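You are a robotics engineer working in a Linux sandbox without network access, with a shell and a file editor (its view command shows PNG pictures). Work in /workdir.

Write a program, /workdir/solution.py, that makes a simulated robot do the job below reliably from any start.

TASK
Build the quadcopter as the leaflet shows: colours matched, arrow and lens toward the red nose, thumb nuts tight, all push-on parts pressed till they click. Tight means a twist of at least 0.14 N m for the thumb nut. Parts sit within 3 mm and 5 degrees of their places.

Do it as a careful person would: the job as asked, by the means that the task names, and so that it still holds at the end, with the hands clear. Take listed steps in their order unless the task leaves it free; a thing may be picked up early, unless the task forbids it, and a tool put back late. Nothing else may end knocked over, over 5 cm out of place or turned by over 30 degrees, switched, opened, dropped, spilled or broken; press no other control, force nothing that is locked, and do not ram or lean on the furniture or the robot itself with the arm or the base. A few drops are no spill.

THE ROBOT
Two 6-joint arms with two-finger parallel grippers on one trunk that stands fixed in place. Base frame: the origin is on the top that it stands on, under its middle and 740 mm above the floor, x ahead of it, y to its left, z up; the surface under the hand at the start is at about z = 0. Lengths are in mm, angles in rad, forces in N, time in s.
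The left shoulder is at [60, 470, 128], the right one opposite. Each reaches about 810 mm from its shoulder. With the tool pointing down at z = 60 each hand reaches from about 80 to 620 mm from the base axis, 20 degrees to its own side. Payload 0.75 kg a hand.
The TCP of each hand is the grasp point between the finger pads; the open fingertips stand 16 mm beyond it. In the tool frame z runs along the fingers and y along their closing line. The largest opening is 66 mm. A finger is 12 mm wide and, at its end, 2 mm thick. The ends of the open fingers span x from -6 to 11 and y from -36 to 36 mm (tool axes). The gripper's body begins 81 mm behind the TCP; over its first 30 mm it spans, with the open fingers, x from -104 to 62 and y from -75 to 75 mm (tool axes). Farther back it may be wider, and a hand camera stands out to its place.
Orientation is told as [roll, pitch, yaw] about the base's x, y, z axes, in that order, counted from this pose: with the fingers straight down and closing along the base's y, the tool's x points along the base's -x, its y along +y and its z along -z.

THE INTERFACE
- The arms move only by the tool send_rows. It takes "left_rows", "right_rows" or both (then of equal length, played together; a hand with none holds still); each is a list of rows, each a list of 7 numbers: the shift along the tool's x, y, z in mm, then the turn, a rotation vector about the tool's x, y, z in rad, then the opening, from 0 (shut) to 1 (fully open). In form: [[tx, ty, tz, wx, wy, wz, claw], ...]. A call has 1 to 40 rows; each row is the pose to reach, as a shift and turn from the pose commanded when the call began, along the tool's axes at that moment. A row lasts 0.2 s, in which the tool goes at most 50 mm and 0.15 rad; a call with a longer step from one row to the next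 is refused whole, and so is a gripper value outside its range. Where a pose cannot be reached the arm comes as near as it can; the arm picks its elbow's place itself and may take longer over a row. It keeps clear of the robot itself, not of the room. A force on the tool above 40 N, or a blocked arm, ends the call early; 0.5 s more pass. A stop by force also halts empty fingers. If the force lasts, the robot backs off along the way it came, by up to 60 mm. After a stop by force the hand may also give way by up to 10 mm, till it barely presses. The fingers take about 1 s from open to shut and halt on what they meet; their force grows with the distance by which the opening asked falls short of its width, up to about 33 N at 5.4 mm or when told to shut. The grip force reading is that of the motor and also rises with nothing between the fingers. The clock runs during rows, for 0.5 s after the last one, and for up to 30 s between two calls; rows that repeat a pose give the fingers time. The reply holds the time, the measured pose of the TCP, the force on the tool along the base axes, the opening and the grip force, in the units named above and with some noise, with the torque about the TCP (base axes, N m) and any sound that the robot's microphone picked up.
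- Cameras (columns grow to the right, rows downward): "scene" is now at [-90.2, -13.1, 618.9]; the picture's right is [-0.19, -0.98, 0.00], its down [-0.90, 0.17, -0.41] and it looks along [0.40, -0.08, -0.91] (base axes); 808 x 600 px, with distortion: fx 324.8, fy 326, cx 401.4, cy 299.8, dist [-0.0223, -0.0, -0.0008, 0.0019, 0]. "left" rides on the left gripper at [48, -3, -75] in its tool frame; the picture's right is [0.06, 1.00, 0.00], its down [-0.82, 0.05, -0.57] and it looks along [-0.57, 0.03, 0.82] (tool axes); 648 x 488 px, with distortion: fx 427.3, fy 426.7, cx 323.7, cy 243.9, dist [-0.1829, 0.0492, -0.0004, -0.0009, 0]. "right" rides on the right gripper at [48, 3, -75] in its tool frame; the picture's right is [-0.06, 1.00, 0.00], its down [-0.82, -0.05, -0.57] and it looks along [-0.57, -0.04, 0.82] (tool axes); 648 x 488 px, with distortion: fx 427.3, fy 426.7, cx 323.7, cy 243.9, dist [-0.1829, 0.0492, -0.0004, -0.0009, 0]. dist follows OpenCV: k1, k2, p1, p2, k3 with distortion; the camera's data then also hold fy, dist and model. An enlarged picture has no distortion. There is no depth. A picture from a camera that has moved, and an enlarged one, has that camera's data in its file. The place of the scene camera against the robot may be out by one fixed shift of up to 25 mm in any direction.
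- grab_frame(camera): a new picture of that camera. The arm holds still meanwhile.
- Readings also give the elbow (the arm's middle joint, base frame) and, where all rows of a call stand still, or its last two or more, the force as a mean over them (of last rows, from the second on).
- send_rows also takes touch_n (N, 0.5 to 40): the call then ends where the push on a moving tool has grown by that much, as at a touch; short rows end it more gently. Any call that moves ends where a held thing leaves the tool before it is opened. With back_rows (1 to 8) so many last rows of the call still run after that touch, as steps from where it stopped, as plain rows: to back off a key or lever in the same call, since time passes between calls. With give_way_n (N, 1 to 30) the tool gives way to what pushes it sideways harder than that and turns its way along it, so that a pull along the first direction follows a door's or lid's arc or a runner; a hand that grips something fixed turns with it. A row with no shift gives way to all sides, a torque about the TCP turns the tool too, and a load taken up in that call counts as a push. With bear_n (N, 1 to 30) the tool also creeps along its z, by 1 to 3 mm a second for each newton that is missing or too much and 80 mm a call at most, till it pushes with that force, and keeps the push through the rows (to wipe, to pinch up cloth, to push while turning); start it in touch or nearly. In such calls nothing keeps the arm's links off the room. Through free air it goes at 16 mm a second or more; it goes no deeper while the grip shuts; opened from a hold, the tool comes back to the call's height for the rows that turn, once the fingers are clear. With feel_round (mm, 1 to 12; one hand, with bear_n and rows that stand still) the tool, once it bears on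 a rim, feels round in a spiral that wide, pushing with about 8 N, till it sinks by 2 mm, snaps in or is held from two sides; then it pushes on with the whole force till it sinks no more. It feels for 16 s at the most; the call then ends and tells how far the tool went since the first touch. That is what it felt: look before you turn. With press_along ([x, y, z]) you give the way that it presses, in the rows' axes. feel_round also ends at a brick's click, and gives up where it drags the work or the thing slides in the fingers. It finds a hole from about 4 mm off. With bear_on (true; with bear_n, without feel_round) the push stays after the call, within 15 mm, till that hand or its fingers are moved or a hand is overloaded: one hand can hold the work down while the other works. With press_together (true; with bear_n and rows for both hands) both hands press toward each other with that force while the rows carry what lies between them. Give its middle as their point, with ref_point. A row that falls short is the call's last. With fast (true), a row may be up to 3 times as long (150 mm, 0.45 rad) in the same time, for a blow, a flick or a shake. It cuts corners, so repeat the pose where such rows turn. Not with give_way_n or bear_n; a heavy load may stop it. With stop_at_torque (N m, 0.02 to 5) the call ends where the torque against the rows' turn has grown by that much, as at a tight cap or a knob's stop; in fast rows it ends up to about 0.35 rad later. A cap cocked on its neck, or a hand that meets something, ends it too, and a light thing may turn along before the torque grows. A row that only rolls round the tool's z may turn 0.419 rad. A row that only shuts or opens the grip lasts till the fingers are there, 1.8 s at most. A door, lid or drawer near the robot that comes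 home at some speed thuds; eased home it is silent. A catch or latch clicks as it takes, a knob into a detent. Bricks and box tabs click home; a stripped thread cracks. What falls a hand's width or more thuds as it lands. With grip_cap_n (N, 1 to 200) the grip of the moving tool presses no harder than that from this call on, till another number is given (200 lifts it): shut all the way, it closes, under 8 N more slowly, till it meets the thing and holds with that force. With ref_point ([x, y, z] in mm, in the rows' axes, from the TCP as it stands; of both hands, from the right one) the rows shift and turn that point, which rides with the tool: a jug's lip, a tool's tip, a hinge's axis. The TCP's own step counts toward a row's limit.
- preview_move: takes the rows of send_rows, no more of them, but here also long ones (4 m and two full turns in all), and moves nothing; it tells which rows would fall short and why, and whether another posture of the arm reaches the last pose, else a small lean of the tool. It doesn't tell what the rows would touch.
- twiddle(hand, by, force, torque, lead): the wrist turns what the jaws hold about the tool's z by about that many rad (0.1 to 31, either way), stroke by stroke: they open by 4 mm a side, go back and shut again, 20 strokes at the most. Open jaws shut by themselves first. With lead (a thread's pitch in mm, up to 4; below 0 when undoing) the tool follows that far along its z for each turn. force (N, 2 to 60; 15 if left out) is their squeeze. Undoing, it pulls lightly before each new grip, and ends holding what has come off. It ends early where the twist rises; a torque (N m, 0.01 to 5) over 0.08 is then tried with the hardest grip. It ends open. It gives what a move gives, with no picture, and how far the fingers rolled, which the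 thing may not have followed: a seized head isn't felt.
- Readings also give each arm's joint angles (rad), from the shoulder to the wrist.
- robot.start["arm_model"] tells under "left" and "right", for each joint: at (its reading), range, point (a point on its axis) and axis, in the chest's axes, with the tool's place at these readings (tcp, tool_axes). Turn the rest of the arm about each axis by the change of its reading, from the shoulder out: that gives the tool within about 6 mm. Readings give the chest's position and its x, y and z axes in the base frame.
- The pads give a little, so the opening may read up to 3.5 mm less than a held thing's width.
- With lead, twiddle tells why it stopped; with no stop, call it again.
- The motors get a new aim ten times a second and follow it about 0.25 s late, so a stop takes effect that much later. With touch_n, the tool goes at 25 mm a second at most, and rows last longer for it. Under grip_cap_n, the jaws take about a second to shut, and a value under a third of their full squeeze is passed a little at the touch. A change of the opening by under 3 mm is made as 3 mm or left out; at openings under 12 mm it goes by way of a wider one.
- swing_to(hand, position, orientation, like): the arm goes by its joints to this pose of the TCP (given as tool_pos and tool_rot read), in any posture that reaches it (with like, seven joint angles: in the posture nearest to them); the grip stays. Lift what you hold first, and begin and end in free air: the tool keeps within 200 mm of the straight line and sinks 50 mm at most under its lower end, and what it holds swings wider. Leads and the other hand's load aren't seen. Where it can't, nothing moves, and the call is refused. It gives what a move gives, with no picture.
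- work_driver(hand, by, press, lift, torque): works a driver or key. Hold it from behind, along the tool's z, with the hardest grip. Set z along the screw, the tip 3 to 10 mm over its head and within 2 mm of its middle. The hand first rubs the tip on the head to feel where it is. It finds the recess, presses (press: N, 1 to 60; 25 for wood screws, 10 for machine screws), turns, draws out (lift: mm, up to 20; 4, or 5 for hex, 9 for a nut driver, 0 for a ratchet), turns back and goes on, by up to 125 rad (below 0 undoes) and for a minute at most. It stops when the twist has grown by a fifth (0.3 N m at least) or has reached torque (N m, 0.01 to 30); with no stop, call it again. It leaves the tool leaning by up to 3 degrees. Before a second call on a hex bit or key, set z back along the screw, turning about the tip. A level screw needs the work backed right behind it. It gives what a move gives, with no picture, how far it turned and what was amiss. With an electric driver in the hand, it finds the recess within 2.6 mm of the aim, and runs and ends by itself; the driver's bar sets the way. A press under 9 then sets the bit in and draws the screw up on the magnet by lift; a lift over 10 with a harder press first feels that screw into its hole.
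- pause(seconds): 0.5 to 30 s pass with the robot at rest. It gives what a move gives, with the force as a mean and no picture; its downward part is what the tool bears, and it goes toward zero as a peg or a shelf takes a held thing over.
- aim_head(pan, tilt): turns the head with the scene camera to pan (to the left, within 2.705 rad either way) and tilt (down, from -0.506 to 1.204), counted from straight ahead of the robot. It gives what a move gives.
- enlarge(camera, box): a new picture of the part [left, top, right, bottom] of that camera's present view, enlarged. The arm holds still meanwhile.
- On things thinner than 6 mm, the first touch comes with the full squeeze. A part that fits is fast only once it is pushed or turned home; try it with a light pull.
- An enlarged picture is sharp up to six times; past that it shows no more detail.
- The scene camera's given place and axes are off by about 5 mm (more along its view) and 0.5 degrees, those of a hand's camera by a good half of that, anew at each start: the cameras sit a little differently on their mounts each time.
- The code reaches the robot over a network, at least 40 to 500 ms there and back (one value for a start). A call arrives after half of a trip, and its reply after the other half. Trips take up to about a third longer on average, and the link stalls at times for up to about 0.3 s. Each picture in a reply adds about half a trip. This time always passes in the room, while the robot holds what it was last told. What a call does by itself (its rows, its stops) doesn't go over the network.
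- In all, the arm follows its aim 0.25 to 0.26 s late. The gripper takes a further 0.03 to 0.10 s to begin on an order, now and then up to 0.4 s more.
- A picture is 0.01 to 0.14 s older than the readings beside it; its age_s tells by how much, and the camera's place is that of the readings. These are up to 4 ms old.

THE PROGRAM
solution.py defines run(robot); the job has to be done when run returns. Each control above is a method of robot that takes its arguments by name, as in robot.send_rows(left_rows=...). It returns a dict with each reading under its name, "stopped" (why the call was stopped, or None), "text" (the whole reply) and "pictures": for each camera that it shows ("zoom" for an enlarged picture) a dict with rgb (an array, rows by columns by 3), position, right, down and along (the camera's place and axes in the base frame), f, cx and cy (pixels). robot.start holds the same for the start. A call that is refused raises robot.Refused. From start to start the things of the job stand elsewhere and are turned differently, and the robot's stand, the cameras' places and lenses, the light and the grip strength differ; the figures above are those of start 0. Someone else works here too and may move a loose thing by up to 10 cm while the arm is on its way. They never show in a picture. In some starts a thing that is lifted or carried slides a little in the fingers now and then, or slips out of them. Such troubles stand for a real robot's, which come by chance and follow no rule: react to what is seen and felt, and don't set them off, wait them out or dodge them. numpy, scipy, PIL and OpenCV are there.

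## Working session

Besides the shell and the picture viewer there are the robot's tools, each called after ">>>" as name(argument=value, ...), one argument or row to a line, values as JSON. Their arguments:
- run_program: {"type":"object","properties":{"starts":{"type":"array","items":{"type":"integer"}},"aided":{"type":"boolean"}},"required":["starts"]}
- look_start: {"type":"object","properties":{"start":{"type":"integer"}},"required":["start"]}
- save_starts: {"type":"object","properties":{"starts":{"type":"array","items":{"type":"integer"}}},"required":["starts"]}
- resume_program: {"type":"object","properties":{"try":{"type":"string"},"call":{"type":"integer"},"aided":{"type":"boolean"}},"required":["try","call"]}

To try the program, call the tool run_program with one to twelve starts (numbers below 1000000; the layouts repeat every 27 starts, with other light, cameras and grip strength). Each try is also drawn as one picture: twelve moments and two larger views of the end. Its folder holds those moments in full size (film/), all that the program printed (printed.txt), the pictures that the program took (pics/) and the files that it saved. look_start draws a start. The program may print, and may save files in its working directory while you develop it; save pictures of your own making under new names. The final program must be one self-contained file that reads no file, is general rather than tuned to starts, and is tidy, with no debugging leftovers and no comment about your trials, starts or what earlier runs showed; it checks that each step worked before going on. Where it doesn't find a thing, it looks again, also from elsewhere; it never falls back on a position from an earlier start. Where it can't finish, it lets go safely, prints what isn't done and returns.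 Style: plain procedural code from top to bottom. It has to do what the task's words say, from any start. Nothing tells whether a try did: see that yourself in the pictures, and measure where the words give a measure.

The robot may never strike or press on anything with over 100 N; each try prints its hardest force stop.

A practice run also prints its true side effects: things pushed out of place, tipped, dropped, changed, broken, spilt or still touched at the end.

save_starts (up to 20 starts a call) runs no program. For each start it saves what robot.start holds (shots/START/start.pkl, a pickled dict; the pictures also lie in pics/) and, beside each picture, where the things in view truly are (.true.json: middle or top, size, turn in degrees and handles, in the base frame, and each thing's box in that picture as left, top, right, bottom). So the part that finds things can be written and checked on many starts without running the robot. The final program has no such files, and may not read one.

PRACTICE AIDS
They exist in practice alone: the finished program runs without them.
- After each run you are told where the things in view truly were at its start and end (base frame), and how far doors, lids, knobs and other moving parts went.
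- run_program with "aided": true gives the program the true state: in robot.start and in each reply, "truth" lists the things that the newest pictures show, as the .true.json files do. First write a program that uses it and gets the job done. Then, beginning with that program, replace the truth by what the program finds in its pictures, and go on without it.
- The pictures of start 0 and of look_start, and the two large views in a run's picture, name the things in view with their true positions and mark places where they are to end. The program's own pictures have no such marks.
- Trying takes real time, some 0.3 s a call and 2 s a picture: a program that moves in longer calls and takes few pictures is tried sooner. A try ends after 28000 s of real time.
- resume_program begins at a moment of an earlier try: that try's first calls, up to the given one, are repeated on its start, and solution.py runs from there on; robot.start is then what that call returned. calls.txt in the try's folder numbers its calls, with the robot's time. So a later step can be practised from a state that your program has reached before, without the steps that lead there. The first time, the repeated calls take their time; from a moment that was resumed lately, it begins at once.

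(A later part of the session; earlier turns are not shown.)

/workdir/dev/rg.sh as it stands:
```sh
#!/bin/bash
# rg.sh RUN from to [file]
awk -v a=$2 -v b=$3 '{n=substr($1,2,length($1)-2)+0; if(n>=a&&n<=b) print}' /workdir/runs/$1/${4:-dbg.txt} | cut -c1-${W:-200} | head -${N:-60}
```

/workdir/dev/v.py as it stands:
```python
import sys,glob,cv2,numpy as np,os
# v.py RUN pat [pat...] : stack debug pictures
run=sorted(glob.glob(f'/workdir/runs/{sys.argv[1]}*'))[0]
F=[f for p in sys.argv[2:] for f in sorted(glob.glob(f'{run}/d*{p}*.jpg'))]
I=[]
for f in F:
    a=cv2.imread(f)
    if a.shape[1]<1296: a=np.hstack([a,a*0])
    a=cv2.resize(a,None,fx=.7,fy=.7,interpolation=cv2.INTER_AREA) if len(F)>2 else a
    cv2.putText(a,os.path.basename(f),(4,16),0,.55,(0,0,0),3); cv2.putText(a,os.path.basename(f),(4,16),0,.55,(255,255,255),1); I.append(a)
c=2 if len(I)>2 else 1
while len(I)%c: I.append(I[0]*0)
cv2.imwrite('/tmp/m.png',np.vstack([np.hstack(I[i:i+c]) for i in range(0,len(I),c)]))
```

>>> run_program(
  starts=[97,98,99,100,101,102,103,104,105,106,107,108],
)

```text
start 97: the program ran to its end; ended at 2767 s after 1873 calls; force stops 0; side effects: none; picture: runs/064_start97/film.png
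truly, at the start (base frame, mm): drone body middle [404.0, 0.0, 15.0], turned 164.0 degrees; motor arm middle [259.0, 138.0, 19.0], turned 82.0 degrees; motor arm middle [373.0, 276.0, 19.0], turned 90.0 degrees; motor arm middle [362.0, 160.0, 19.0], turned 68.0 degrees; motor arm middle [280.0, 291.0, 19.0], turned 66.0 degrees; top deck middle [510.0, 255.0, 7.0], turned 145.0 degrees; flight controller middle [199.0, -347.0, 7.0], turned 68.0 degrees; canopy middle [80.0, -128.0, 12.0], turned -146.0 degrees; battery pack middle [284.0, -2.0, 13.0], turned 172.0 degrees; drone camera middle [186.0, -207.0, 11.0], turned 15.0 degrees; antenna middle [92.0, 71.0, 8.0], turned 75.0 degrees; propeller middle [331.0, -383.0, 9.0], turned -150.0 degrees; propeller middle [373.0, -196.0, 9.0], turned 161.0 degrees; propeller middle [490.0, -312.0, 9.0], turned -73.0 degrees; propeller middle [614.0, -347.0, 9.0], turned -25.0 degrees; thumb nut middle [365.0, -143.0, 7.0], turned 73.0 degrees
truly, at the end (base frame, mm): drone body middle [233.0, -16.0, 15.0], turned 106.0 degrees; motor arm middle [288.0, -58.0, 22.0], turned -26.0 degrees; motor arm middle [254.0, 51.0, 22.0], turned 63.0 degrees; motor arm middle [145.0, 18.0, 22.0], turned 151.0 degrees; motor arm middle [176.0, -90.0, 22.0], turned -121.0 degrees; top deck middle [199.0, -26.0, 24.0], turned 107.0 degrees; canopy middle [216.0, -21.0, 33.0], turned -163.0 degrees; battery pack middle [168.0, -35.0, 34.0], turned -74.0 degrees; drone camera middle [265.0, -7.0, 32.0], turned 105.0 degrees; antenna middle [135.0, -45.0, 44.0], turned -161.0 degrees; propeller middle [120.0, 32.0, 45.0], turned 151.0 degrees; propeller middle [267.0, 77.0, 45.0], turned 92.0 degrees; propeller middle [314.0, -71.0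, 45.0], turned 153.0 degrees; propeller middle [161.0, -115.0, 45.0], turned -92.0 degrees; thumb nut middle [193.0, -63.0, 27.0], turned -33.0 degrees; thumb nut middle [258.0, -44.0, 27.0], turned 119.0 degrees
nut: the nut is not where it was
nut: the nut cannot reach its seat as it is held
battery: the battery does not sit right
battery: the battery does not sit right
battery: the battery is not to be seen on the table
battery: the battery does not sit right
battery: the battery is not to be seen on the table
battery: the battery does not click
battery: the battery is not where it was
battery: the battery is not to be seen on the table
The quadcopter is built.

start 98: the program ran to its end; ended at 2382 s after 1679 calls; force stops 0; side effects: none; picture: runs/064_start98/film.png
truly, at the start (base frame, mm): drone body middle [439.0, 195.0, 15.0], turned -105.0 degrees; motor arm middle [166.0, 174.0, 19.0], turned 116.0 degrees; motor arm middle [217.0, 384.0, 19.0], turned 113.0 degrees; motor arm middle [282.0, 244.0, 19.0], turned 107.0 degrees; motor arm middle [359.0, 335.0, 19.0], turned 87.0 degrees; top deck middle [480.0, 370.0, 7.0], turned 54.0 degrees; flight controller middle [308.0, 50.0, 7.0], turned -35.0 degrees; canopy middle [241.0, -155.0, 12.0], turned -42.0 degrees; battery pack middle [352.0, -322.0, 13.0], turned -118.0 degrees; drone camera middle [433.0, -464.0, 11.0], turned 156.0 degrees; antenna middle [266.0, 125.0, 8.0], turned 13.0 degrees; propeller middle [226.0, -262.0, 9.0], turned 62.0 degrees; propeller middle [151.0, -98.0, 9.0], turned 132.0 degrees; propeller middle [387.0, -95.0, 9.0], turned 178.0 degrees; propeller middle [353.0, -57.0, 9.0], turned 6.0 degrees; thumb nut middle [435.0, 28.0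, 7.0], turned 11.0 degrees
truly, at the end (base frame, mm): drone body middle [263.0, -24.0, 15.0], turned 94.0 degrees; motor arm middle [185.0, 27.0, 22.0], turned 140.0 degrees; motor arm middle [193.0, -85.0, 22.0], turned -133.0 degrees; motor arm middle [309.0, -77.0, 22.0], turned -38.0 degrees; motor arm middle [298.0, 37.0, 22.0], turned 51.0 degrees; top deck middle [229.0, -26.0, 24.0], turned 94.0 degrees; canopy middle [246.0, -25.0, 33.0], turned -85.0 degrees; battery pack middle [196.0, -29.0, 34.0], turned 94.0 degrees; drone camera middle [297.0, -21.0, 32.0], turned 94.0 degrees; antenna middle [161.0, -31.0, 44.0], turned -116.0 degrees; propeller middle [163.0, 46.0, 45.0], turned -69.0 degrees; propeller middle [317.0, 59.0, 45.0], turned 81.0 degrees; propeller middle [332.0, -94.0, 45.0], turned 172.0 degrees; propeller middle [173.0, -106.0, 45.0], turned -13.0 degrees; thumb nut middle [215.0, -61.0, 27.0], turned -86.0 degrees; thumb nut middle [283.0, -56.0, 27.0], turned 123.0 degrees
arm: the purple arm does not sit right
The quadcopter is built.

start 99: the program ran to its end; ended at 1972 s after 1369 calls; force stops 0; side effects: none; picture: runs/064_start99/film.png
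truly, at the start (base frame, mm): drone body middle [251.0, -58.0, 15.0], turned 179.0 degrees; motor arm middle [182.0, 233.0, 19.0], turned 115.0 degrees; motor arm middle [236.0, 381.0, 19.0], turned 119.0 degrees; motor arm middle [385.0, 176.0, 19.0], turned 60.0 degrees; motor arm middle [340.0, 333.0, 19.0], turned 72.0 degrees; top deck middle [374.0, 501.0, 7.0], turned 158.0 degrees; flight controller middle [377.0, -94.0, 7.0], turned 152.0 degrees; canopy middle [154.0, -97.0, 12.0], turned 53.0 degrees; battery pack middle [230.0, -213.0, 13.0], turned -179.0 degrees; drone camera middle [304.0, -302.0, 11.0], turned 34.0 degrees; antenna middle [582.0, 417.0, 8.0], turned -77.0 degrees; propeller middle [457.0, -187.0, 9.0], turned 32.0 degrees; propeller middle [408.0, -378.0, 9.0], turned 107.0 degrees; propeller middle [604.0, -230.0, 9.0], turned -37.0 degrees; propeller middle [447.0, -249.0, 9.0], turned 2.0 degrees; thumb nut middle [346.0, 79.0, 7.0], turned -60.0 degrees
truly, at the end (base frame, mm): drone body middle [212.0, 43.0, 15.0], turned -160.0 degrees; motor arm middle [186.0, -46.0, 22.0], turned -113.0 degrees; motor arm middle [291.0, -8.0, 22.0], turned -27.0 degrees; motor arm middle [252.0, 101.0, 22.0], turned 66.0 degrees; motor arm middle [145.0, 60.0, 22.0], turned 155.0 degrees; top deck middle [225.0, 10.0, 24.0], turned -159.0 degrees; canopy middle [219.0, 26.0, 33.0], turned -69.0 degrees; battery pack middle [236.0, -20.0, 34.0], turned 21.0 degrees; drone camera middle [201.0, 74.0, 32.0], turned -159.0 degrees; antenna middle [249.0, -53.0, 44.0], turned -140.0 degrees; propeller middle [175.0, -73.0, 45.0], turned -23.0 degrees; propeller middle [119.0, 72.0, 45.0], turned -24.0 degrees; propeller middle [263.0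, 128.0, 45.0], turned 37.0 degrees; propeller middle [317.0, -21.0, 45.0], turned -56.0 degrees; thumb nut middle [175.0, 47.0, 27.0], turned 78.0 degrees; thumb nut middle [238.0, 71.0, 27.0], turned -118.0 degrees
The quadcopter is built.

start 100: the program ran to its end; ended at 2261 s after 1590 calls; force stops 0; side effects: none; picture: runs/064_start100/film.png
truly, at the start (base frame, mm): drone body middle [371.0, 103.0, 15.0], turned -163.0 degrees; motor arm middle [96.0, 129.0, 19.0], turned 110.0 degrees; motor arm middle [217.0, 307.0, 19.0], turned 92.0 degrees; motor arm middle [217.0, 110.0, 19.0], turned 107.0 degrees; top deck middle [55.0, 279.0, 7.0], turned -4.0 degrees; canopy middle [279.0, -180.0, 12.0], turned 37.0 degrees; battery pack middle [268.0, -351.0, 13.0], turned -50.0 degrees; antenna middle [334.0, 251.0, 8.0], turned -154.0 degrees; propeller middle [411.0, -64.0, 9.0], turned -154.0 degrees; propeller middle [426.0, -387.0, 9.0], turned -175.0 degrees; propeller middle [447.0, -306.0, 9.0], turned -147.0 degrees; thumb nut middle [350.0, -121.0, 7.0], turned 164.0 degrees; thumb nut middle [296.0, -117.0, 7.0], turned 133.0 degrees; quadcopter leaflet middle [594.0, -20.0, 133.0], turned -90.0 degrees
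truly, at the end (base frame, mm): drone body middle [258.0, -2.0, 15.0], turned 91.0 degrees; motor arm middle [184.0, 54.0, 22.0], turned 134.0 degrees; motor arm middle [184.0, -59.0, 22.0], turned -136.0 degrees; motor arm middle [299.0, -59.0, 22.0], turned -45.0 degrees; motor arm middle [297.0, 55.0, 22.0], turned 44.0 degrees; top deck middle [223.0, -2.0, 24.0], turned 91.0 degrees; canopy middle [241.0, -2.0, 33.0], turned 1.0 degrees; battery pack middle [191.0, -2.0, 34.0], turned -88.0 degrees; drone camera middle [291.0, -1.0, 32.0], turned 90.0 degrees; antenna middle [156.0, -3.0, 44.0], turned 161.0 degrees; propeller middle [163.0, 75.0, 45.0], turned -46.0 degrees; propeller middle [320.0, -80.0, 45.0], turned -46.0 degrees; thumb nut middle [276.0, -35.0, 27.0], turned 18.0 degrees; thumb nut middle [274.0, 33.0, 27.0], turned -112.0 degrees
The quadcopter is built.

start 101: the program ran to its end; ended at 2297 s after 1436 calls; force stops 0; side effects: none; picture: runs/064_start101/film.png
truly, at the start (base frame, mm): drone body middle [323.0, 6.0, 15.0], turned -158.0 degrees; motor arm middle [144.0, 153.0, 19.0], turned 68.0 degrees; motor arm middle [180.0, 291.0, 19.0], turned 109.0 degrees; motor arm middle [420.0, 170.0, 19.0], turned 55.0 degrees; motor arm middle [294.0, 279.0, 19.0], turned 74.0 degrees; top deck middle [478.0, 384.0, 7.0], turned 151.0 degrees; flight controller middle [328.0, -163.0, 7.0], turned 161.0 degrees; canopy middle [198.0, -127.0, 12.0], turned -172.0 degrees; battery pack middle [439.0, -23.0, 13.0], turned 26.0 degrees; drone camera middle [224.0, -375.0, 11.0], turned -102.0 degrees; propeller middle [382.0, -367.0, 9.0], turned 23.0 degrees; propeller middle [422.0, -206.0, 9.0],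 turned 65.0 degrees; propeller middle [580.0, -387.0, 9.0], turned -62.0 degrees; thumb nut middle [329.0, 191.0, 7.0], turned 81.0 degrees; thumb nut middle [294.0, -428.0, 7.0], turned 152.0 degrees; thumb nut middle [463.0, -297.0, 7.0], turned 124.0 degrees
truly, at the end (base frame, mm): drone body middle [245.0, 8.0, 15.0], turned 98.0 degrees; motor arm middle [294.0, -42.0, 22.0], turned -36.0 degrees; motor arm middle [179.0, -57.0, 22.0], turned -129.0 degrees; motor arm middle [165.0, 55.0, 22.0], turned 142.0 degrees; motor arm middle [277.0, 70.0, 22.0], turned 53.0 degrees; top deck middle [211.0, 3.0, 24.0], turned 98.0 degrees; canopy middle [229.0, 6.0, 33.0], turned -172.0 degrees; battery pack middle [179.0, -1.0, 34.0], turned -83.0 degrees; drone camera middle [279.0, 12.0, 32.0], turned 96.0 degrees; antenna middle [144.0, -6.0, 44.0], turned -177.0 degrees; propeller middle [317.0, -59.0, 45.0], turned 174.0 degrees; propeller middle [160.0, -80.0, 45.0], turned 141.0 degrees; thumb nut middle [257.0, 44.0, 27.0], turned 106.0 degrees; thumb nut middle [267.0, -23.0, 27.0], turned 50.0 degrees
The quadcopter is built.

start 102: the program ran to its end; ended at 2658 s after 1483 calls; force stops 0; side effects: none; picture: runs/064_start102/film.png
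truly, at the start (base frame, mm): drone body middle [231.0, 57.0, 15.0], turned -65.0 degrees; motor arm middle [75.0, 118.0, 19.0], turned 127.0 degrees; motor arm middle [170.0, 308.0, 19.0], turned 105.0 degrees; motor arm middle [336.0, 226.0, 19.0], turned 92.0 degrees; motor arm middle [302.0, 370.0, 19.0], turned 108.0 degrees; top deck middle [450.0, 440.0, 7.0], turned 44.0 degrees; canopy middle [53.0, -271.0, 12.0], turned -38.0 degrees; battery pack middle [277.0, -397.0, 13.0], turned -110.0 degrees; drone camera middle [271.0, -227.0, 11.0], turned 156.0 degrees; propeller middle [535.0, -323.0, 9.0], turned 104.0 degrees; propeller middle [375.0, -48.0, 9.0], turned 47.0 degrees; propeller middle [367.0, 81.0, 9.0], turned 130.0 degrees; propeller middle [435.0, -459.0, 9.0], turned 64.0 degrees; thumb nut middle [301.0, -311.0, 7.0], turned -3.0 degrees; thumb nut middle [340.0, -260.0, 7.0], turned -66.0 degrees; thumb nut middle [276.0, -81.0, 7.0], turned 92.0 degrees
truly, at the end (base frame, mm): drone body middle [223.0, -48.0, 15.0], turned -14.0 degrees; motor arm middle [157.0, -74.0, 22.0], turned -148.0 degrees; motor arm middle [186.0, 39.0, 22.0], turned 119.0 degrees; motor arm middle [295.0, 11.0, 22.0], turned 33.0 degrees; motor arm middle [269.0, -100.0, 22.0], turned -58.0 degrees; top deck middle [231.0, -14.0, 24.0], turned -14.0 degrees; canopy middle [227.0, -31.0, 33.0], turned -14.0 degrees; battery pack middle [239.0, 17.0, 34.0], turned -14.0 degrees; drone camera middle [215.0, -80.0, 32.0], turned -14.0 degrees; antenna middle [248.0, 51.0, 44.0], turned 75.0 degrees; propeller middle [133.0, -90.0, 45.0], turned -147.0 degrees; propeller middle [319.0, 27.0, 45.0], turned -26.0 degrees; thumb nut middle [268.0, -7.0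, 27.0], turned 166.0 degrees; thumb nut middle [186.0, -56.0, 27.0], turned -176.0 degrees; thumb nut middle [251.0, -73.0, 27.0], turned 11.0 degrees
arm: the purple arm slipped out of the fingers
arm: the orange arm slipped out of the fingers
arm: the orange arm slipped out of the fingers
The quadcopter is built.

start 103: the program ran to its end; ended at 2480 s after 1461 calls; force stops 0; side effects: none; picture: runs/064_start103/film.png
truly, at the start (base frame, mm): drone body middle [247.0, 50.0, 15.0], turned -6.0 degrees; motor arm middle [139.0, 191.0, 19.0], turned 121.0 degrees; motor arm middle [183.0, 336.0, 19.0], turned 110.0 degrees; motor arm middle [276.0, 208.0, 19.0], turned 77.0 degrees; motor arm middle [312.0, 338.0, 19.0], turned 118.0 degrees; top deck middle [537.0, 310.0, 7.0], turned -17.0 degrees; flight controller middle [418.0, -415.0, 7.0], turned -26.0 degrees; canopy middle [173.0, -105.0, 12.0], turned -149.0 degrees; drone camera middle [410.0, -278.0, 11.0], turned -143.0 degrees; antenna middle [343.0, 16.0, 8.0], turned 60.0 degrees; propeller middle [520.0, -480.0, 9.0], turned -148.0 degrees; propeller middle [385.0, -35.0, 9.0], turned 176.0 degrees; propeller middle [383.0, -217.0, 9.0], turned -14.0 degrees; propeller middle [506.0, -323.0, 9.0], turned -52.0 degrees; thumb nut middle [142.0, 34.0, 7.0], turned -57.0 degrees; thumb nut middle [582.0, -312.0, 7.0], turned -151.0 degrees
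truly, at the end (base frame, mm): drone body middle [219.0, -36.0, 15.0], turned 4.0 degrees; motor arm middle [166.0, -80.0, 22.0], turned -129.0 degrees; motor arm middle [158.0, 35.0, 22.0], turned 137.0 degrees; motor arm middle [270.0, 42.0, 22.0], turned 51.0 degrees; motor arm middle [279.0, -70.0, 22.0], turned -39.0 degrees; top deck middle [217.0, -1.0, 24.0], turned 4.0 degrees; canopy middle [219.0, -18.0, 33.0], turned -86.0 degrees; battery pack middle [215.0, 32.0, 34.0], turned -176.0 degrees; drone camera middle [222.0, -68.0, 32.0], turned 4.0 degrees; antenna middle [213.0, 67.0, 44.0], turned 92.0 degrees; propeller middle [148.0, -103.0, 45.0], turned 141.0 degrees; propeller middle [302.0, -89.0, 45.0], turned 141.0 degrees; propeller middle [288.0, 65.0, 45.0], turned 21.0 degrees; propeller middle [137.0, 55.0, 45.0], turned -42.0 degrees; thumb nut middle [254.0, -50.0, 27.0], turned -124.0 degrees; thumb nut middle [182.0, 13.0, 27.0], turned 113.0 degrees
arm: the orange arm does not sit right
nut: the nut is not where it was
battery: the fingers missed the battery
The quadcopter is built.

start 104: the program ran to its end; ended at 2137 s after 1322 calls; force stops 0; side effects: none; picture: runs/064_start104/film.png
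truly, at the start (base frame, mm): drone body middle [333.0, -66.0, 15.0], turned 2.0 degrees; motor arm middle [220.0, 169.0, 19.0], turned 56.0 degrees; motor arm middle [255.0, 317.0, 19.0], turned 88.0 degrees; motor arm middle [426.0, 169.0, 19.0], turned 79.0 degrees; motor arm middle [352.0, 211.0, 19.0], turned 73.0 degrees; top deck middle [458.0, 25.0, 7.0], turned 0.0 degrees; flight controller middle [225.0, 26.0, 7.0], turned -111.0 degrees; canopy middle [427.0, -111.0, 12.0], turned 28.0 degrees; battery pack middle [271.0, -341.0, 13.0], turned 143.0 degrees; drone camera middle [531.0, -275.0, 11.0], turned -84.0 degrees; antenna middle [308.0, 74.0, 8.0], turned 109.0 degrees; propeller middle [142.0, -208.0, 9.0], turned -81.0 degrees; propeller middle [441.0, -291.0, 9.0], turned 84.0 degrees; propeller middle [361.0, -236.0, 9.0], turned 31.0 degrees; propeller middle [497.0, -413.0, 9.0], turned 67.0 degrees; thumb nut middle [275.0, -417.0, 7.0], turned -35.0 degrees
truly, at the end (base frame, mm): drone body middle [223.0, -27.0, 15.0], turned 8.0 degrees; motor arm middle [269.0, 56.0, 22.0], turned 54.0 degrees; motor arm middle [157.0, 39.0, 22.0], turned 141.0 degrees; motor arm middle [174.0, -76.0, 22.0], turned -124.0 degrees; motor arm middle [286.0, -57.0, 22.0], turned -34.0 degrees; top deck middle [219.0, 8.0, 24.0], turned 9.0 degrees; canopy middle [221.0, -10.0, 33.0], turned 99.0 degrees; battery pack middle [214.0, 40.0, 34.0], turned 9.0 degrees; drone camera middle [229.0, -59.0, 32.0], turned 9.0 degrees; antenna middle [208.0, 74.0, 44.0], turned 99.0 degrees; propeller middle [286.0, 79.0, 45.0], turned 24.0 degrees; propeller middle [310.0, -73.0, 45.0], turned -34.0 degrees; propeller middle [158.0, -100.0, 45.0], turned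 -34.0 degrees; propeller middle [134.0, 58.0, 45.0], turned -39.0 degrees; thumb nut middle [192.0, -48.0, 27.0], turned -132.0 degrees; thumb nut middle [259.0, -38.0, 27.0], turned 24.0 degrees
nut: the nut is not where it was
The quadcopter is built.

start 105: the program ran to its end; ended at 1857 s after 1361 calls; force stops 0; side effects: none; picture: runs/064_start105/film.png
truly, at the start (base frame, mm): drone body middle [267.0, 87.0, 15.0], turned 66.0 degrees; motor arm middle [197.0, 217.0, 19.0], turned 91.0 degrees; motor arm middle [199.0, 364.0, 19.0], turned 69.0 degrees; motor arm middle [290.0, 304.0, 19.0], turned 110.0 degrees; motor arm middle [245.0, 474.0, 19.0], turned 117.0 degrees; top deck middle [406.0, 298.0, 7.0], turned -13.0 degrees; canopy middle [56.0, -295.0, 12.0], turned 52.0 degrees; battery pack middle [410.0, 127.0, 13.0], turned 87.0 degrees; drone camera middle [483.0, -283.0, 11.0], turned -166.0 degrees; antenna middle [304.0, 207.0, 8.0], turned -174.0 degrees; propeller middle [298.0, -160.0, 9.0], turned -127.0 degrees; propeller middle [292.0, -380.0, 9.0], turned 45.0 degrees; propeller middle [386.0, -290.0, 9.0], turned -78.0 degrees; propeller middle [401.0, -31.0, 9.0], turned 173.0 degrees; thumb nut middle [419.0, -166.0, 7.0], turned 92.0 degrees; quadcopter leaflet middle [594.0, 80.0, 133.0], turned -90.0 degrees
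truly, at the end (base frame, mm): drone body middle [217.0, 21.0, 15.0], turned -175.0 degrees; motor arm middle [168.0, -58.0, 22.0], turned -129.0 degrees; motor arm middle [281.0, -49.0, 22.0], turned -42.0 degrees; motor arm middle [272.0, 67.0, 22.0], turned 49.0 degrees; motor arm middle [157.0, 57.0, 22.0], turned 138.0 degrees; top deck middle [221.0, -13.0, 24.0], turned -175.0 degrees; canopy middle [219.0, 5.0, 33.0], turned -85.0 degrees; battery pack middle [224.0, -45.0, 34.0], turned 5.0 degrees; drone camera middle [215.0, 55.0, 32.0], turned -175.0 degrees; antenna middle [227.0, -80.0, 44.0], turned 93.0 degrees; propeller middle [150.0, -80.0, 45.0], turned -129.0 degrees; propeller middle [136.0, 76.0, 45.0], turned -41.0 degrees; propeller middle [291.0, 89.0, 45.0], turned -101.0 degrees; propeller middle [302.0, -69.0, 45.0], turned 137.0 degrees
nut: the nut is not where it was
The quadcopter is built.

start 106: the program ran to its end; ended at 2230 s after 1543 calls; force stops 0; side effects: none; picture: runs/064_start106/film.png
truly, at the start (base frame, mm): drone body middle [233.0, 41.0, 15.0], turned 125.0 degrees; motor arm middle [253.0, 200.0, 19.0], turned 122.0 degrees; motor arm middle [236.0, 382.0, 19.0], turned 111.0 degrees; motor arm middle [369.0, 254.0, 19.0], turned 89.0 degrees; motor arm middle [380.0, 405.0, 19.0], turned 96.0 degrees; top deck middle [473.0, 276.0, 7.0], turned 6.0 degrees; flight controller middle [437.0, 16.0, 7.0], turned 171.0 degrees; canopy middle [614.0, -301.0, 12.0], turned -8.0 degrees; battery pack middle [56.0, -206.0, 13.0], turned -143.0 degrees; drone camera middle [271.0, -127.0, 11.0], turned -142.0 degrees; antenna middle [491.0, 97.0, 8.0], turned -50.0 degrees; propeller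 middle [367.0, -3.0, 9.0], turned -102.0 degrees; propeller middle [396.0, -289.0, 9.0], turned 88.0 degrees; propeller middle [370.0, -397.0, 9.0], turned -5.0 degrees; propeller middle [490.0, -439.0, 9.0], turned 113.0 degrees; thumb nut middle [360.0, 144.0, 7.0], turned 78.0 degrees
truly, at the end (base frame, mm): drone body middle [252.0, 19.0, 15.0], turned 95.0 degrees; motor arm middle [297.0, -34.0, 22.0], turned -39.0 degrees; motor arm middle [182.0, -43.0, 22.0], turned -132.0 degrees; motor arm middle [172.0, 69.0, 22.0], turned 141.0 degrees; motor arm middle [286.0, 80.0, 22.0], turned 51.0 degrees; top deck middle [217.0, 15.0, 24.0], turned 95.0 degrees; canopy middle [234.0, 17.0, 33.0], turned 5.0 degrees; battery pack middle [185.0, 13.0, 34.0], turned 95.0 degrees; drone camera middle [285.0, 22.0, 32.0], turned 94.0 degrees; antenna middle [150.0, 9.0, 44.0], turned -163.0 degrees; propeller middle [150.0, 88.0, 45.0], turned -39.0 degrees; propeller middle [304.0, 102.0, 45.0], turned -129.0 degrees; propeller middle [319.0, -52.0, 45.0], turned -39.0 degrees; propeller middle [162.0, -64.0, 45.0], turned -14.0 degrees; thumb nut middle [265.0, 54.0, 27.0], turned 114.0 degrees; thumb nut middle [198.0, 48.0, 27.0], turned -116.0 degrees
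The quadcopter is built.

start 107: the program ran to its end; ended at 986 s after 667 calls; force stops 1, the hardest at 43 N; side effects: none; picture: runs/064_start107/film.png
truly, at the start (base frame, mm): drone body middle [287.0, 91.0, 15.0], turned 113.0 degrees; motor arm middle [155.0, 215.0, 19.0], turned 65.0 degrees; motor arm middle [246.0, 401.0, 19.0], turned 98.0 degrees; motor arm middle [327.0, 268.0, 19.0], turned 78.0 degrees; motor arm middle [400.0, 297.0, 19.0], turned 89.0 degrees; top deck middle [518.0, 430.0, 7.0], turned -144.0 degrees; flight controller middle [370.0, -108.0, 7.0], turned -120.0 degrees; canopy middle [433.0, -129.0, 12.0], turned -162.0 degrees; battery pack middle [124.0, -217.0, 13.0], turned 170.0 degrees; drone camera middle [276.0, -225.0, 11.0], turned -64.0 degrees; antenna middle [421.0, 180.0, 8.0], turned -149.0 degrees; propeller middle [236.0, -138.0, 9.0], turned 54.0 degrees; propeller middle [439.0, -333.0, 9.0], turned 87.0 degrees; propeller middle [471.0, 30.0, 9.0], turned 174.0 degrees; propeller middle [189.0, -396.0, 9.0], turned 82.0 degrees; thumb nut middle [307.0, -437.0, 7.0], turned 149.0 degrees
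truly, at the end (base frame, mm): drone body middle [213.0, 25.0, 15.0], turned -179.0 degrees; motor arm middle [270.0, 66.0, 22.0], turned 45.0 degrees; motor arm middle [272.0, -47.0, 22.0], turned -42.0 degrees; motor arm middle [158.0, -50.0, 22.0], turned -134.0 degrees; motor arm middle [156.0, 63.0, 22.0], turned 135.0 degrees; top deck middle [214.0, -11.0, 24.0], turned -179.0 degrees; flight controller middle [370.0, -108.0, 7.0], turned -120.0 degrees; canopy middle [433.0, -129.0, 12.0], turned -162.0 degrees; battery pack middle [124.0, -217.0, 13.0], turned 170.0 degrees; drone camera middle [276.0, -225.0, 11.0], turned -64.0 degrees; antenna middle [421.0, 180.0, 8.0], turned -149.0 degrees; propeller middle [346.0, 398.0, 9.0], turned 0.0 degrees; propeller middle [439.0, -333.0, 9.0], turned 87.0 degrees; propeller middle [471.0, 30.0, 9.0], turned 174.0 degrees; propeller middle [189.0, -396.0, 9.0], turned 82.0 degrees; thumb nut middle [307.0, -437.0, 7.0], turned 149.0 degrees
arm: the right hand is held up
arm: the right hand is held up
arm: the right hand is held up
arm: the right hand is held up
arm: the right hand is held up
arm: the right hand is held up
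nut: the right hand is held up
nut: the right hand is held up
nut: the right hand met something
nut: the right hand is held up
nut: the right hand is held up
nut: the right hand is held up
nut: the right hand is held up
nut: the right hand is held up
nut: the right hand is held up
Not done: nut, nut, nut, nut, controller, canopy, battery, camera, antenna, propeller, propeller, propeller, propeller

start 108: the program ran to its end; ended at 2246 s after 1396 calls; force stops 0; side effects: none; picture: runs/064_start108/film.png
truly, at the start (base frame, mm): drone body middle [252.0, -108.0, 15.0], turned -107.0 degrees; motor arm middle [131.0, 43.0, 19.0], turned 54.0 degrees; motor arm middle [169.0, 251.0, 19.0], turned 90.0 degrees; motor arm middle [221.0, 121.0, 19.0], turned 78.0 degrees; motor arm middle [259.0, 291.0, 19.0], turned 104.0 degrees; top deck middle [370.0, 213.0, 7.0], turned -177.0 degrees; flight controller middle [220.0, -245.0, 7.0], turned -118.0 degrees; canopy middle [383.0, -108.0, 12.0], turned -154.0 degrees; battery pack middle [219.0, -314.0, 13.0], turned -58.0 degrees; drone camera middle [157.0, -335.0, 11.0], turned 19.0 degrees; antenna middle [221.0, 6.0, 8.0], turned -30.0 degrees; propeller middle [274.0, -598.0, 9.0], turned 107.0 degrees; propeller middle [237.0, -451.0, 9.0], turned 145.0 degrees; propeller middle [331.0, -520.0, 9.0], turned -78.0 degrees; propeller middle [383.0, -410.0, 9.0], turned -158.0 degrees; thumb nut middle [315.0, -226.0, 7.0], turned 107.0 degrees
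truly, at the end (base frame, mm): drone body middle [220.0, 24.0, 15.0], turned -179.0 degrees; motor arm middle [277.0, 67.0, 22.0], turned 47.0 degrees; motor arm middle [278.0, -49.0, 22.0], turned -44.0 degrees; motor arm middle [164.0, -50.0, 22.0], turned -135.0 degrees; motor arm middle [163.0, 64.0, 22.0], turned 134.0 degrees; top deck middle [221.0, -11.0, 24.0], turned -179.0 degrees; flight controller middle [221.0, 7.0, 28.0], turned -179.0 degrees; canopy middle [221.0, 7.0, 33.0], turned -179.0 degrees; battery pack middle [221.0, -43.0, 34.0], turned 1.0 degrees; drone camera middle [220.0, 57.0, 32.0], turned -179.0 degrees; antenna middle [222.0, -78.0, 44.0], turned -88.0 degrees; propeller middle [297.0, 88.0, 45.0], turned -105.0 degrees; propeller middle [299.0, -69.0, 45.0], turned -46.0 degrees; propeller middle [144.0, -70.0, 45.0], turned 165.0 degrees; propeller middle [143.0, 85.0, 45.0], turned 104.0 degrees; thumb nut middle [187.0, -27.0, 27.0], turned 69.0 degrees
camera: the camera is not where it was
The quadcopter is built.
```

```bash
cd /workdir/dev; grep -n -E "SETBACK|=====|STOP|TEXT" /workdir/runs/064_start107/dbg.txt | cut -c1-260 | head -70
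```

```text
4:[30] ===== carry body 0.0 left [288.28  91.31  14.49] [218.  15.] pinch x 0.0 False
13:[62] ===== carry orange propeller 0.0 right [ 236.43 -138.61    8.86] [ 310. -320.] pinch x 0.0 False
18:[77] SETBACK arm 0 the right hand is held up
20:[79] ===== carry orange propeller 0.4 right [ 242.38 -138.13    8.86] [ 310. -320.] pinch x 0.0 False
24:[95] SETBACK arm 0 the right hand is held up
26:[97] ===== carry orange propeller 1.0 right [ 235.52 -137.83    8.87] [ 310. -320.] pinch x 0.0 False
32:[112] SETBACK arm 0 the right hand is held up
34:[114] ===== carry orange propeller 1.7 right [ 240.54 -138.73    8.85] [ 310. -320.] pinch x 0.0 False
39:[128] SETBACK arm 0 the right hand is held up
41:[130] ===== carry orange propeller 1.9 right [ 240.51 -137.      8.86] [ 310. -320.] pinch x 0.0 False
47:[145] SETBACK arm 0 the right hand is held up
49:[147] ===== carry orange propeller 4.9 right [ 237.16 -138.53    8.86] [ 310. -320.] pinch x 0.0 False
54:[162] SETBACK arm 0 the right hand is held up
56:[164] ===== carry orange propeller 6.1 left [ 237.01 -136.49    8.87] [350. 400.] pinch x 0.0 False
67:[197] ===== fetch purple arm 0 2.9 left lean 20.05 [401.81 298.42  18.87]
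103:[253] ===== fetch orange arm 1 3.7 left lean 0.0 [329.15 268.97  19.  ]
138:[306] ===== fetch purple arm 2 4.4 left lean 9.74 [247.93 402.35  18.8 ]
171:[357] ===== fetch orange arm 3 1.4 left lean 9.74 [157.21 215.66  18.84]
216:[423] ===== fetch deck None 0.0 left lean 0.0 [521.7  431.34   6.92]
286:[542] ===== fetch nut 0 0.9 right lean 0.0 [ 308.87 -437.84    6.52]
290:[554] SETBACK nut 0 the right hand is held up
292:[556] ===== fetch nut 0 0.9 right lean 0.0 [ 479.24 -240.99    6.51]
296:[567] SETBACK nut 0 the right hand is held up
298:[569] ===== fetch nut 0 0.9 right lean 0.0 [ 311.6  -441.44    6.51]
302:[581] send_rows TEXT stopped in row 2 (right hand): the force on the tool passed its limit at 43 N (the readings are from after the stop); the commanded pose is now the measured one ['stopped in row 2 (right hand): the force on the tool passed its limit at
303:[581]    STOP right [299.9, -436.1, 16.3] [-0.014, 0.026, -2.651] [-3.0, 1.7, 1.8] [0.122, -0.096, 0.0, 2.473, 0.033, 0.745, 2.747] rows 2
304:[581] SETBACK nut 0 the right hand met something
306:[583] ===== fetch nut 0 0.9 right lean 0.0 [ 482.09 -245.35    6.51]
311:[596] SETBACK nut 0 the right hand is held up
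313:[598] ===== fetch nut 0 0.9 right lean 0.0 [ 307.46 -438.81    6.5 ]
319:[609] SETBACK nut 0 the right hand is held up
321:[611] ===== fetch nut 0 0.9 right lean 0.0 [ 479.21 -241.29    6.52]
328:[623] SETBACK nut 0 the right hand is held up
330:[625] ===== fetch nut 0 0.9 right lean 0.0 [ 311.04 -437.56    6.5 ]
336:[636] SETBACK nut 0 the right hand is held up
338:[638] ===== fetch nut 0 0.9 right lean 0.0 [ 478.71 -243.36    6.5 ]
345:[650] SETBACK nut 0 the right hand is held up
347:[652] ===== fetch nut 0 0.9 right lean 0.0 [356.78 -38.71   6.53]
354:[663] SETBACK nut 0 the right hand is held up
```

```bash
cd /workdir/dev && N=30 W=220 ./rg.sh 064_start107 62 80; N=50 W=220 ./rg.sh 064_start107 66 78 moves.txt;  N=50 W=220 ./rg.sh 064_start107 545 556 moves.txt; python v.py 064_start107 0065 0066 0067 0068 0069 0070 0545 0546 0547 0548 0549 0550
```

```text
[62]   match body [(0.49, 89)]
[62]   observe body 0.66 [ 0.02 -0.42  0.52  0.07  0.13 -0.05]
[62] ===== carry orange propeller 0.0 right [ 236.43 -138.61    8.86] [ 310. -320.] pinch x 0.0 False
[66]   match orange propeller [(0.69, 53)]
[66]   observe orange propeller 0.71 [10.03  0.83  2.27 -0.1  -1.03 -0.04]
[66]   observe camera 0.84 [ 7.81  0.08 -0.07  0.94 -0.67  0.59]
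[70]   observe orange propeller 0.67 [ 0.59  0.18 -0.48 -0.37 -0.54  0.05]
[77] SETBACK arm 0 the right hand is held up
[77] CHECKPOINT setback cpu 19 real 116
[79] ===== carry orange propeller 0.4 right [ 242.38 -138.13    8.86] [ 310. -320.] pinch x 0.0 False
[67] follow move_to r tip [ 241.8  -137.83   40.52] dq [ 1.  3. -7.  1. 11. -2.] F [-3.6, -7.3, 1.4] T [-0.15, 0.18, -0.09] open 27.9
[68] follow move_to r tip [ 242.92 -138.09   25.24] dq [ -2.  -2.   6.  -0. -11.  -3.] F [-0.1, 1.0, 4.3] T [-0.23, 0.1, 0.02] open 27.9
[71] step_to steer r tip [ 242.48 -138.67   19.67] dq [ 0.  2.  3. -2. -4.  5.] F [-3.2, -8.5, -0.6] T [0.3, -0.05, -0.03] open 27.9
[71]    miss [0.01 0.51 1.37]
[72] step_to steer r tip [ 242.14 -136.96   17.35] dq [ 2.  1. -5.  0.  4.  6.] F [1.9, 0.8, 3.8] T [-0.25, 0.12, 0.01] open 27.9
[72]    miss [ 0.3  -1.18 -0.82]
[73] step_to steer r tip [ 242.22 -137.35   11.13] dq [ 1.  6. -5.  1.  4.  3.] F [1.2, 1.3, 4.4] T [-0.26, 0.1, 0.02] open 27.9
[73]    miss [ 0.18 -0.78  0.88]
[74] step_to steer r tip [ 241.93 -137.61    8.91] dq [ 2. -2. -3. -0.  5.  1.] F [0.6, 0.9, 11.0] T [-0.32, 0.23, 0.1] open 27.9
[74]    miss [ 0.45 -0.52 -1.41]
[75] step_to steer r tip [ 241.89 -137.45    8.77] dq [  2. -13.  -3.  -1.  12.  -6.] F [-1.1, -2.1, 21.7] T [-0.43, 0.47, 0.15] open 27.7
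[75]    miss [ 0.49 -0.67 -5.78]
[76] step_to steer r tip [ 241.98 -137.37    8.78] dq [  2. -19.   6.   0.  -2. -14.] F [-7.0, -13.7, 19.2] T [0.08, 0.27, 0.16] open 27.7
[76]    miss [ 0.4  -0.76 -5.79]
[77] step_to steer r tip [ 241.88 -137.45    8.88] dq [  4. -15.  -1.  -3.   9. -16.] F [-7.1, -13.8, 18.7] T [0.24, 0.13, 0.26] open 27.7
[77]    miss [ 0.5  -0.67 -5.89]
[78] sink let_go r tip [ 240.61 -138.15   29.9 ] dq [ 1.  8.  4.  2. -5.  6.] F [1.2, 0.8, -6.4] T [0.26, -0.05, -0.04] open 27.9
[547] follow move_to r tip [ 311.14 -442.14   24.57] dq [-2. -1.  3. -1. -3. -3.] F [1.3, -0.3, 4.8] T [0.01, 0.26, -0.07] open 33.0
[548] follow move_to r tip [ 312.89 -441.64   11.38] dq [-1.  2. -5.  1.  1. -4.] F [1.6, 0.1, 4.8] T [0.03, 0.28, 0.02] open 33.0
[551] step_to steer r tip [ 312.11 -441.58    9.45] dq [ 1. -2. -3. -2.  6. 10.] F [0.5, 0.0, 4.4] T [-0.03, 0.25, 0.04] open 33.0
[551]    miss [-0.07 -0.08 -1.04]
[552] step_to steer r tip [ 312.2  -441.44    8.88] dq [  2. -12.  -4.  -3.  13.   8.] F [-0.9, 0.3, 21.7] T [0.25, 0.57, 0.1] open 33.0
[552]    miss [-0.4  -0.25 -3.9 ]
[553] step_to steer r tip [ 312.2  -441.44    8.88] dq [  2. -12.  -5.  -2.  14.   6.] F [-1.9, -0.1, 20.9] T [0.29, 0.58, 0.12] open 33.0
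[553]    miss [-0.4  -0.25 -3.9 ]
[554] step_to steer r tip [ 312.1  -441.44    8.88] dq [  2. -12.  -5.  -2.  15.   5.] F [-5.3, -1.5, 26.4] T [0.36, 0.62, 0.1] open 33.0
[554]    miss [-0.3  -0.25 -3.9 ]
[555] sink let_go r tip [ 309.77 -439.74   33.42] dq [ 7. -3.  5.  1.  1.  8.] F [2.6, -0.7, -6.4] T [0.09, -0.2, -0.05] open 33.0
[556] follow move_to r tip [ 308.6  -440.89   77.78] dq [ 2. -9. 13.  2. -4. -3.] F [2.3, 1.2, -5.5] T [-0.06, -0.25, 0.03] open 33.0
```

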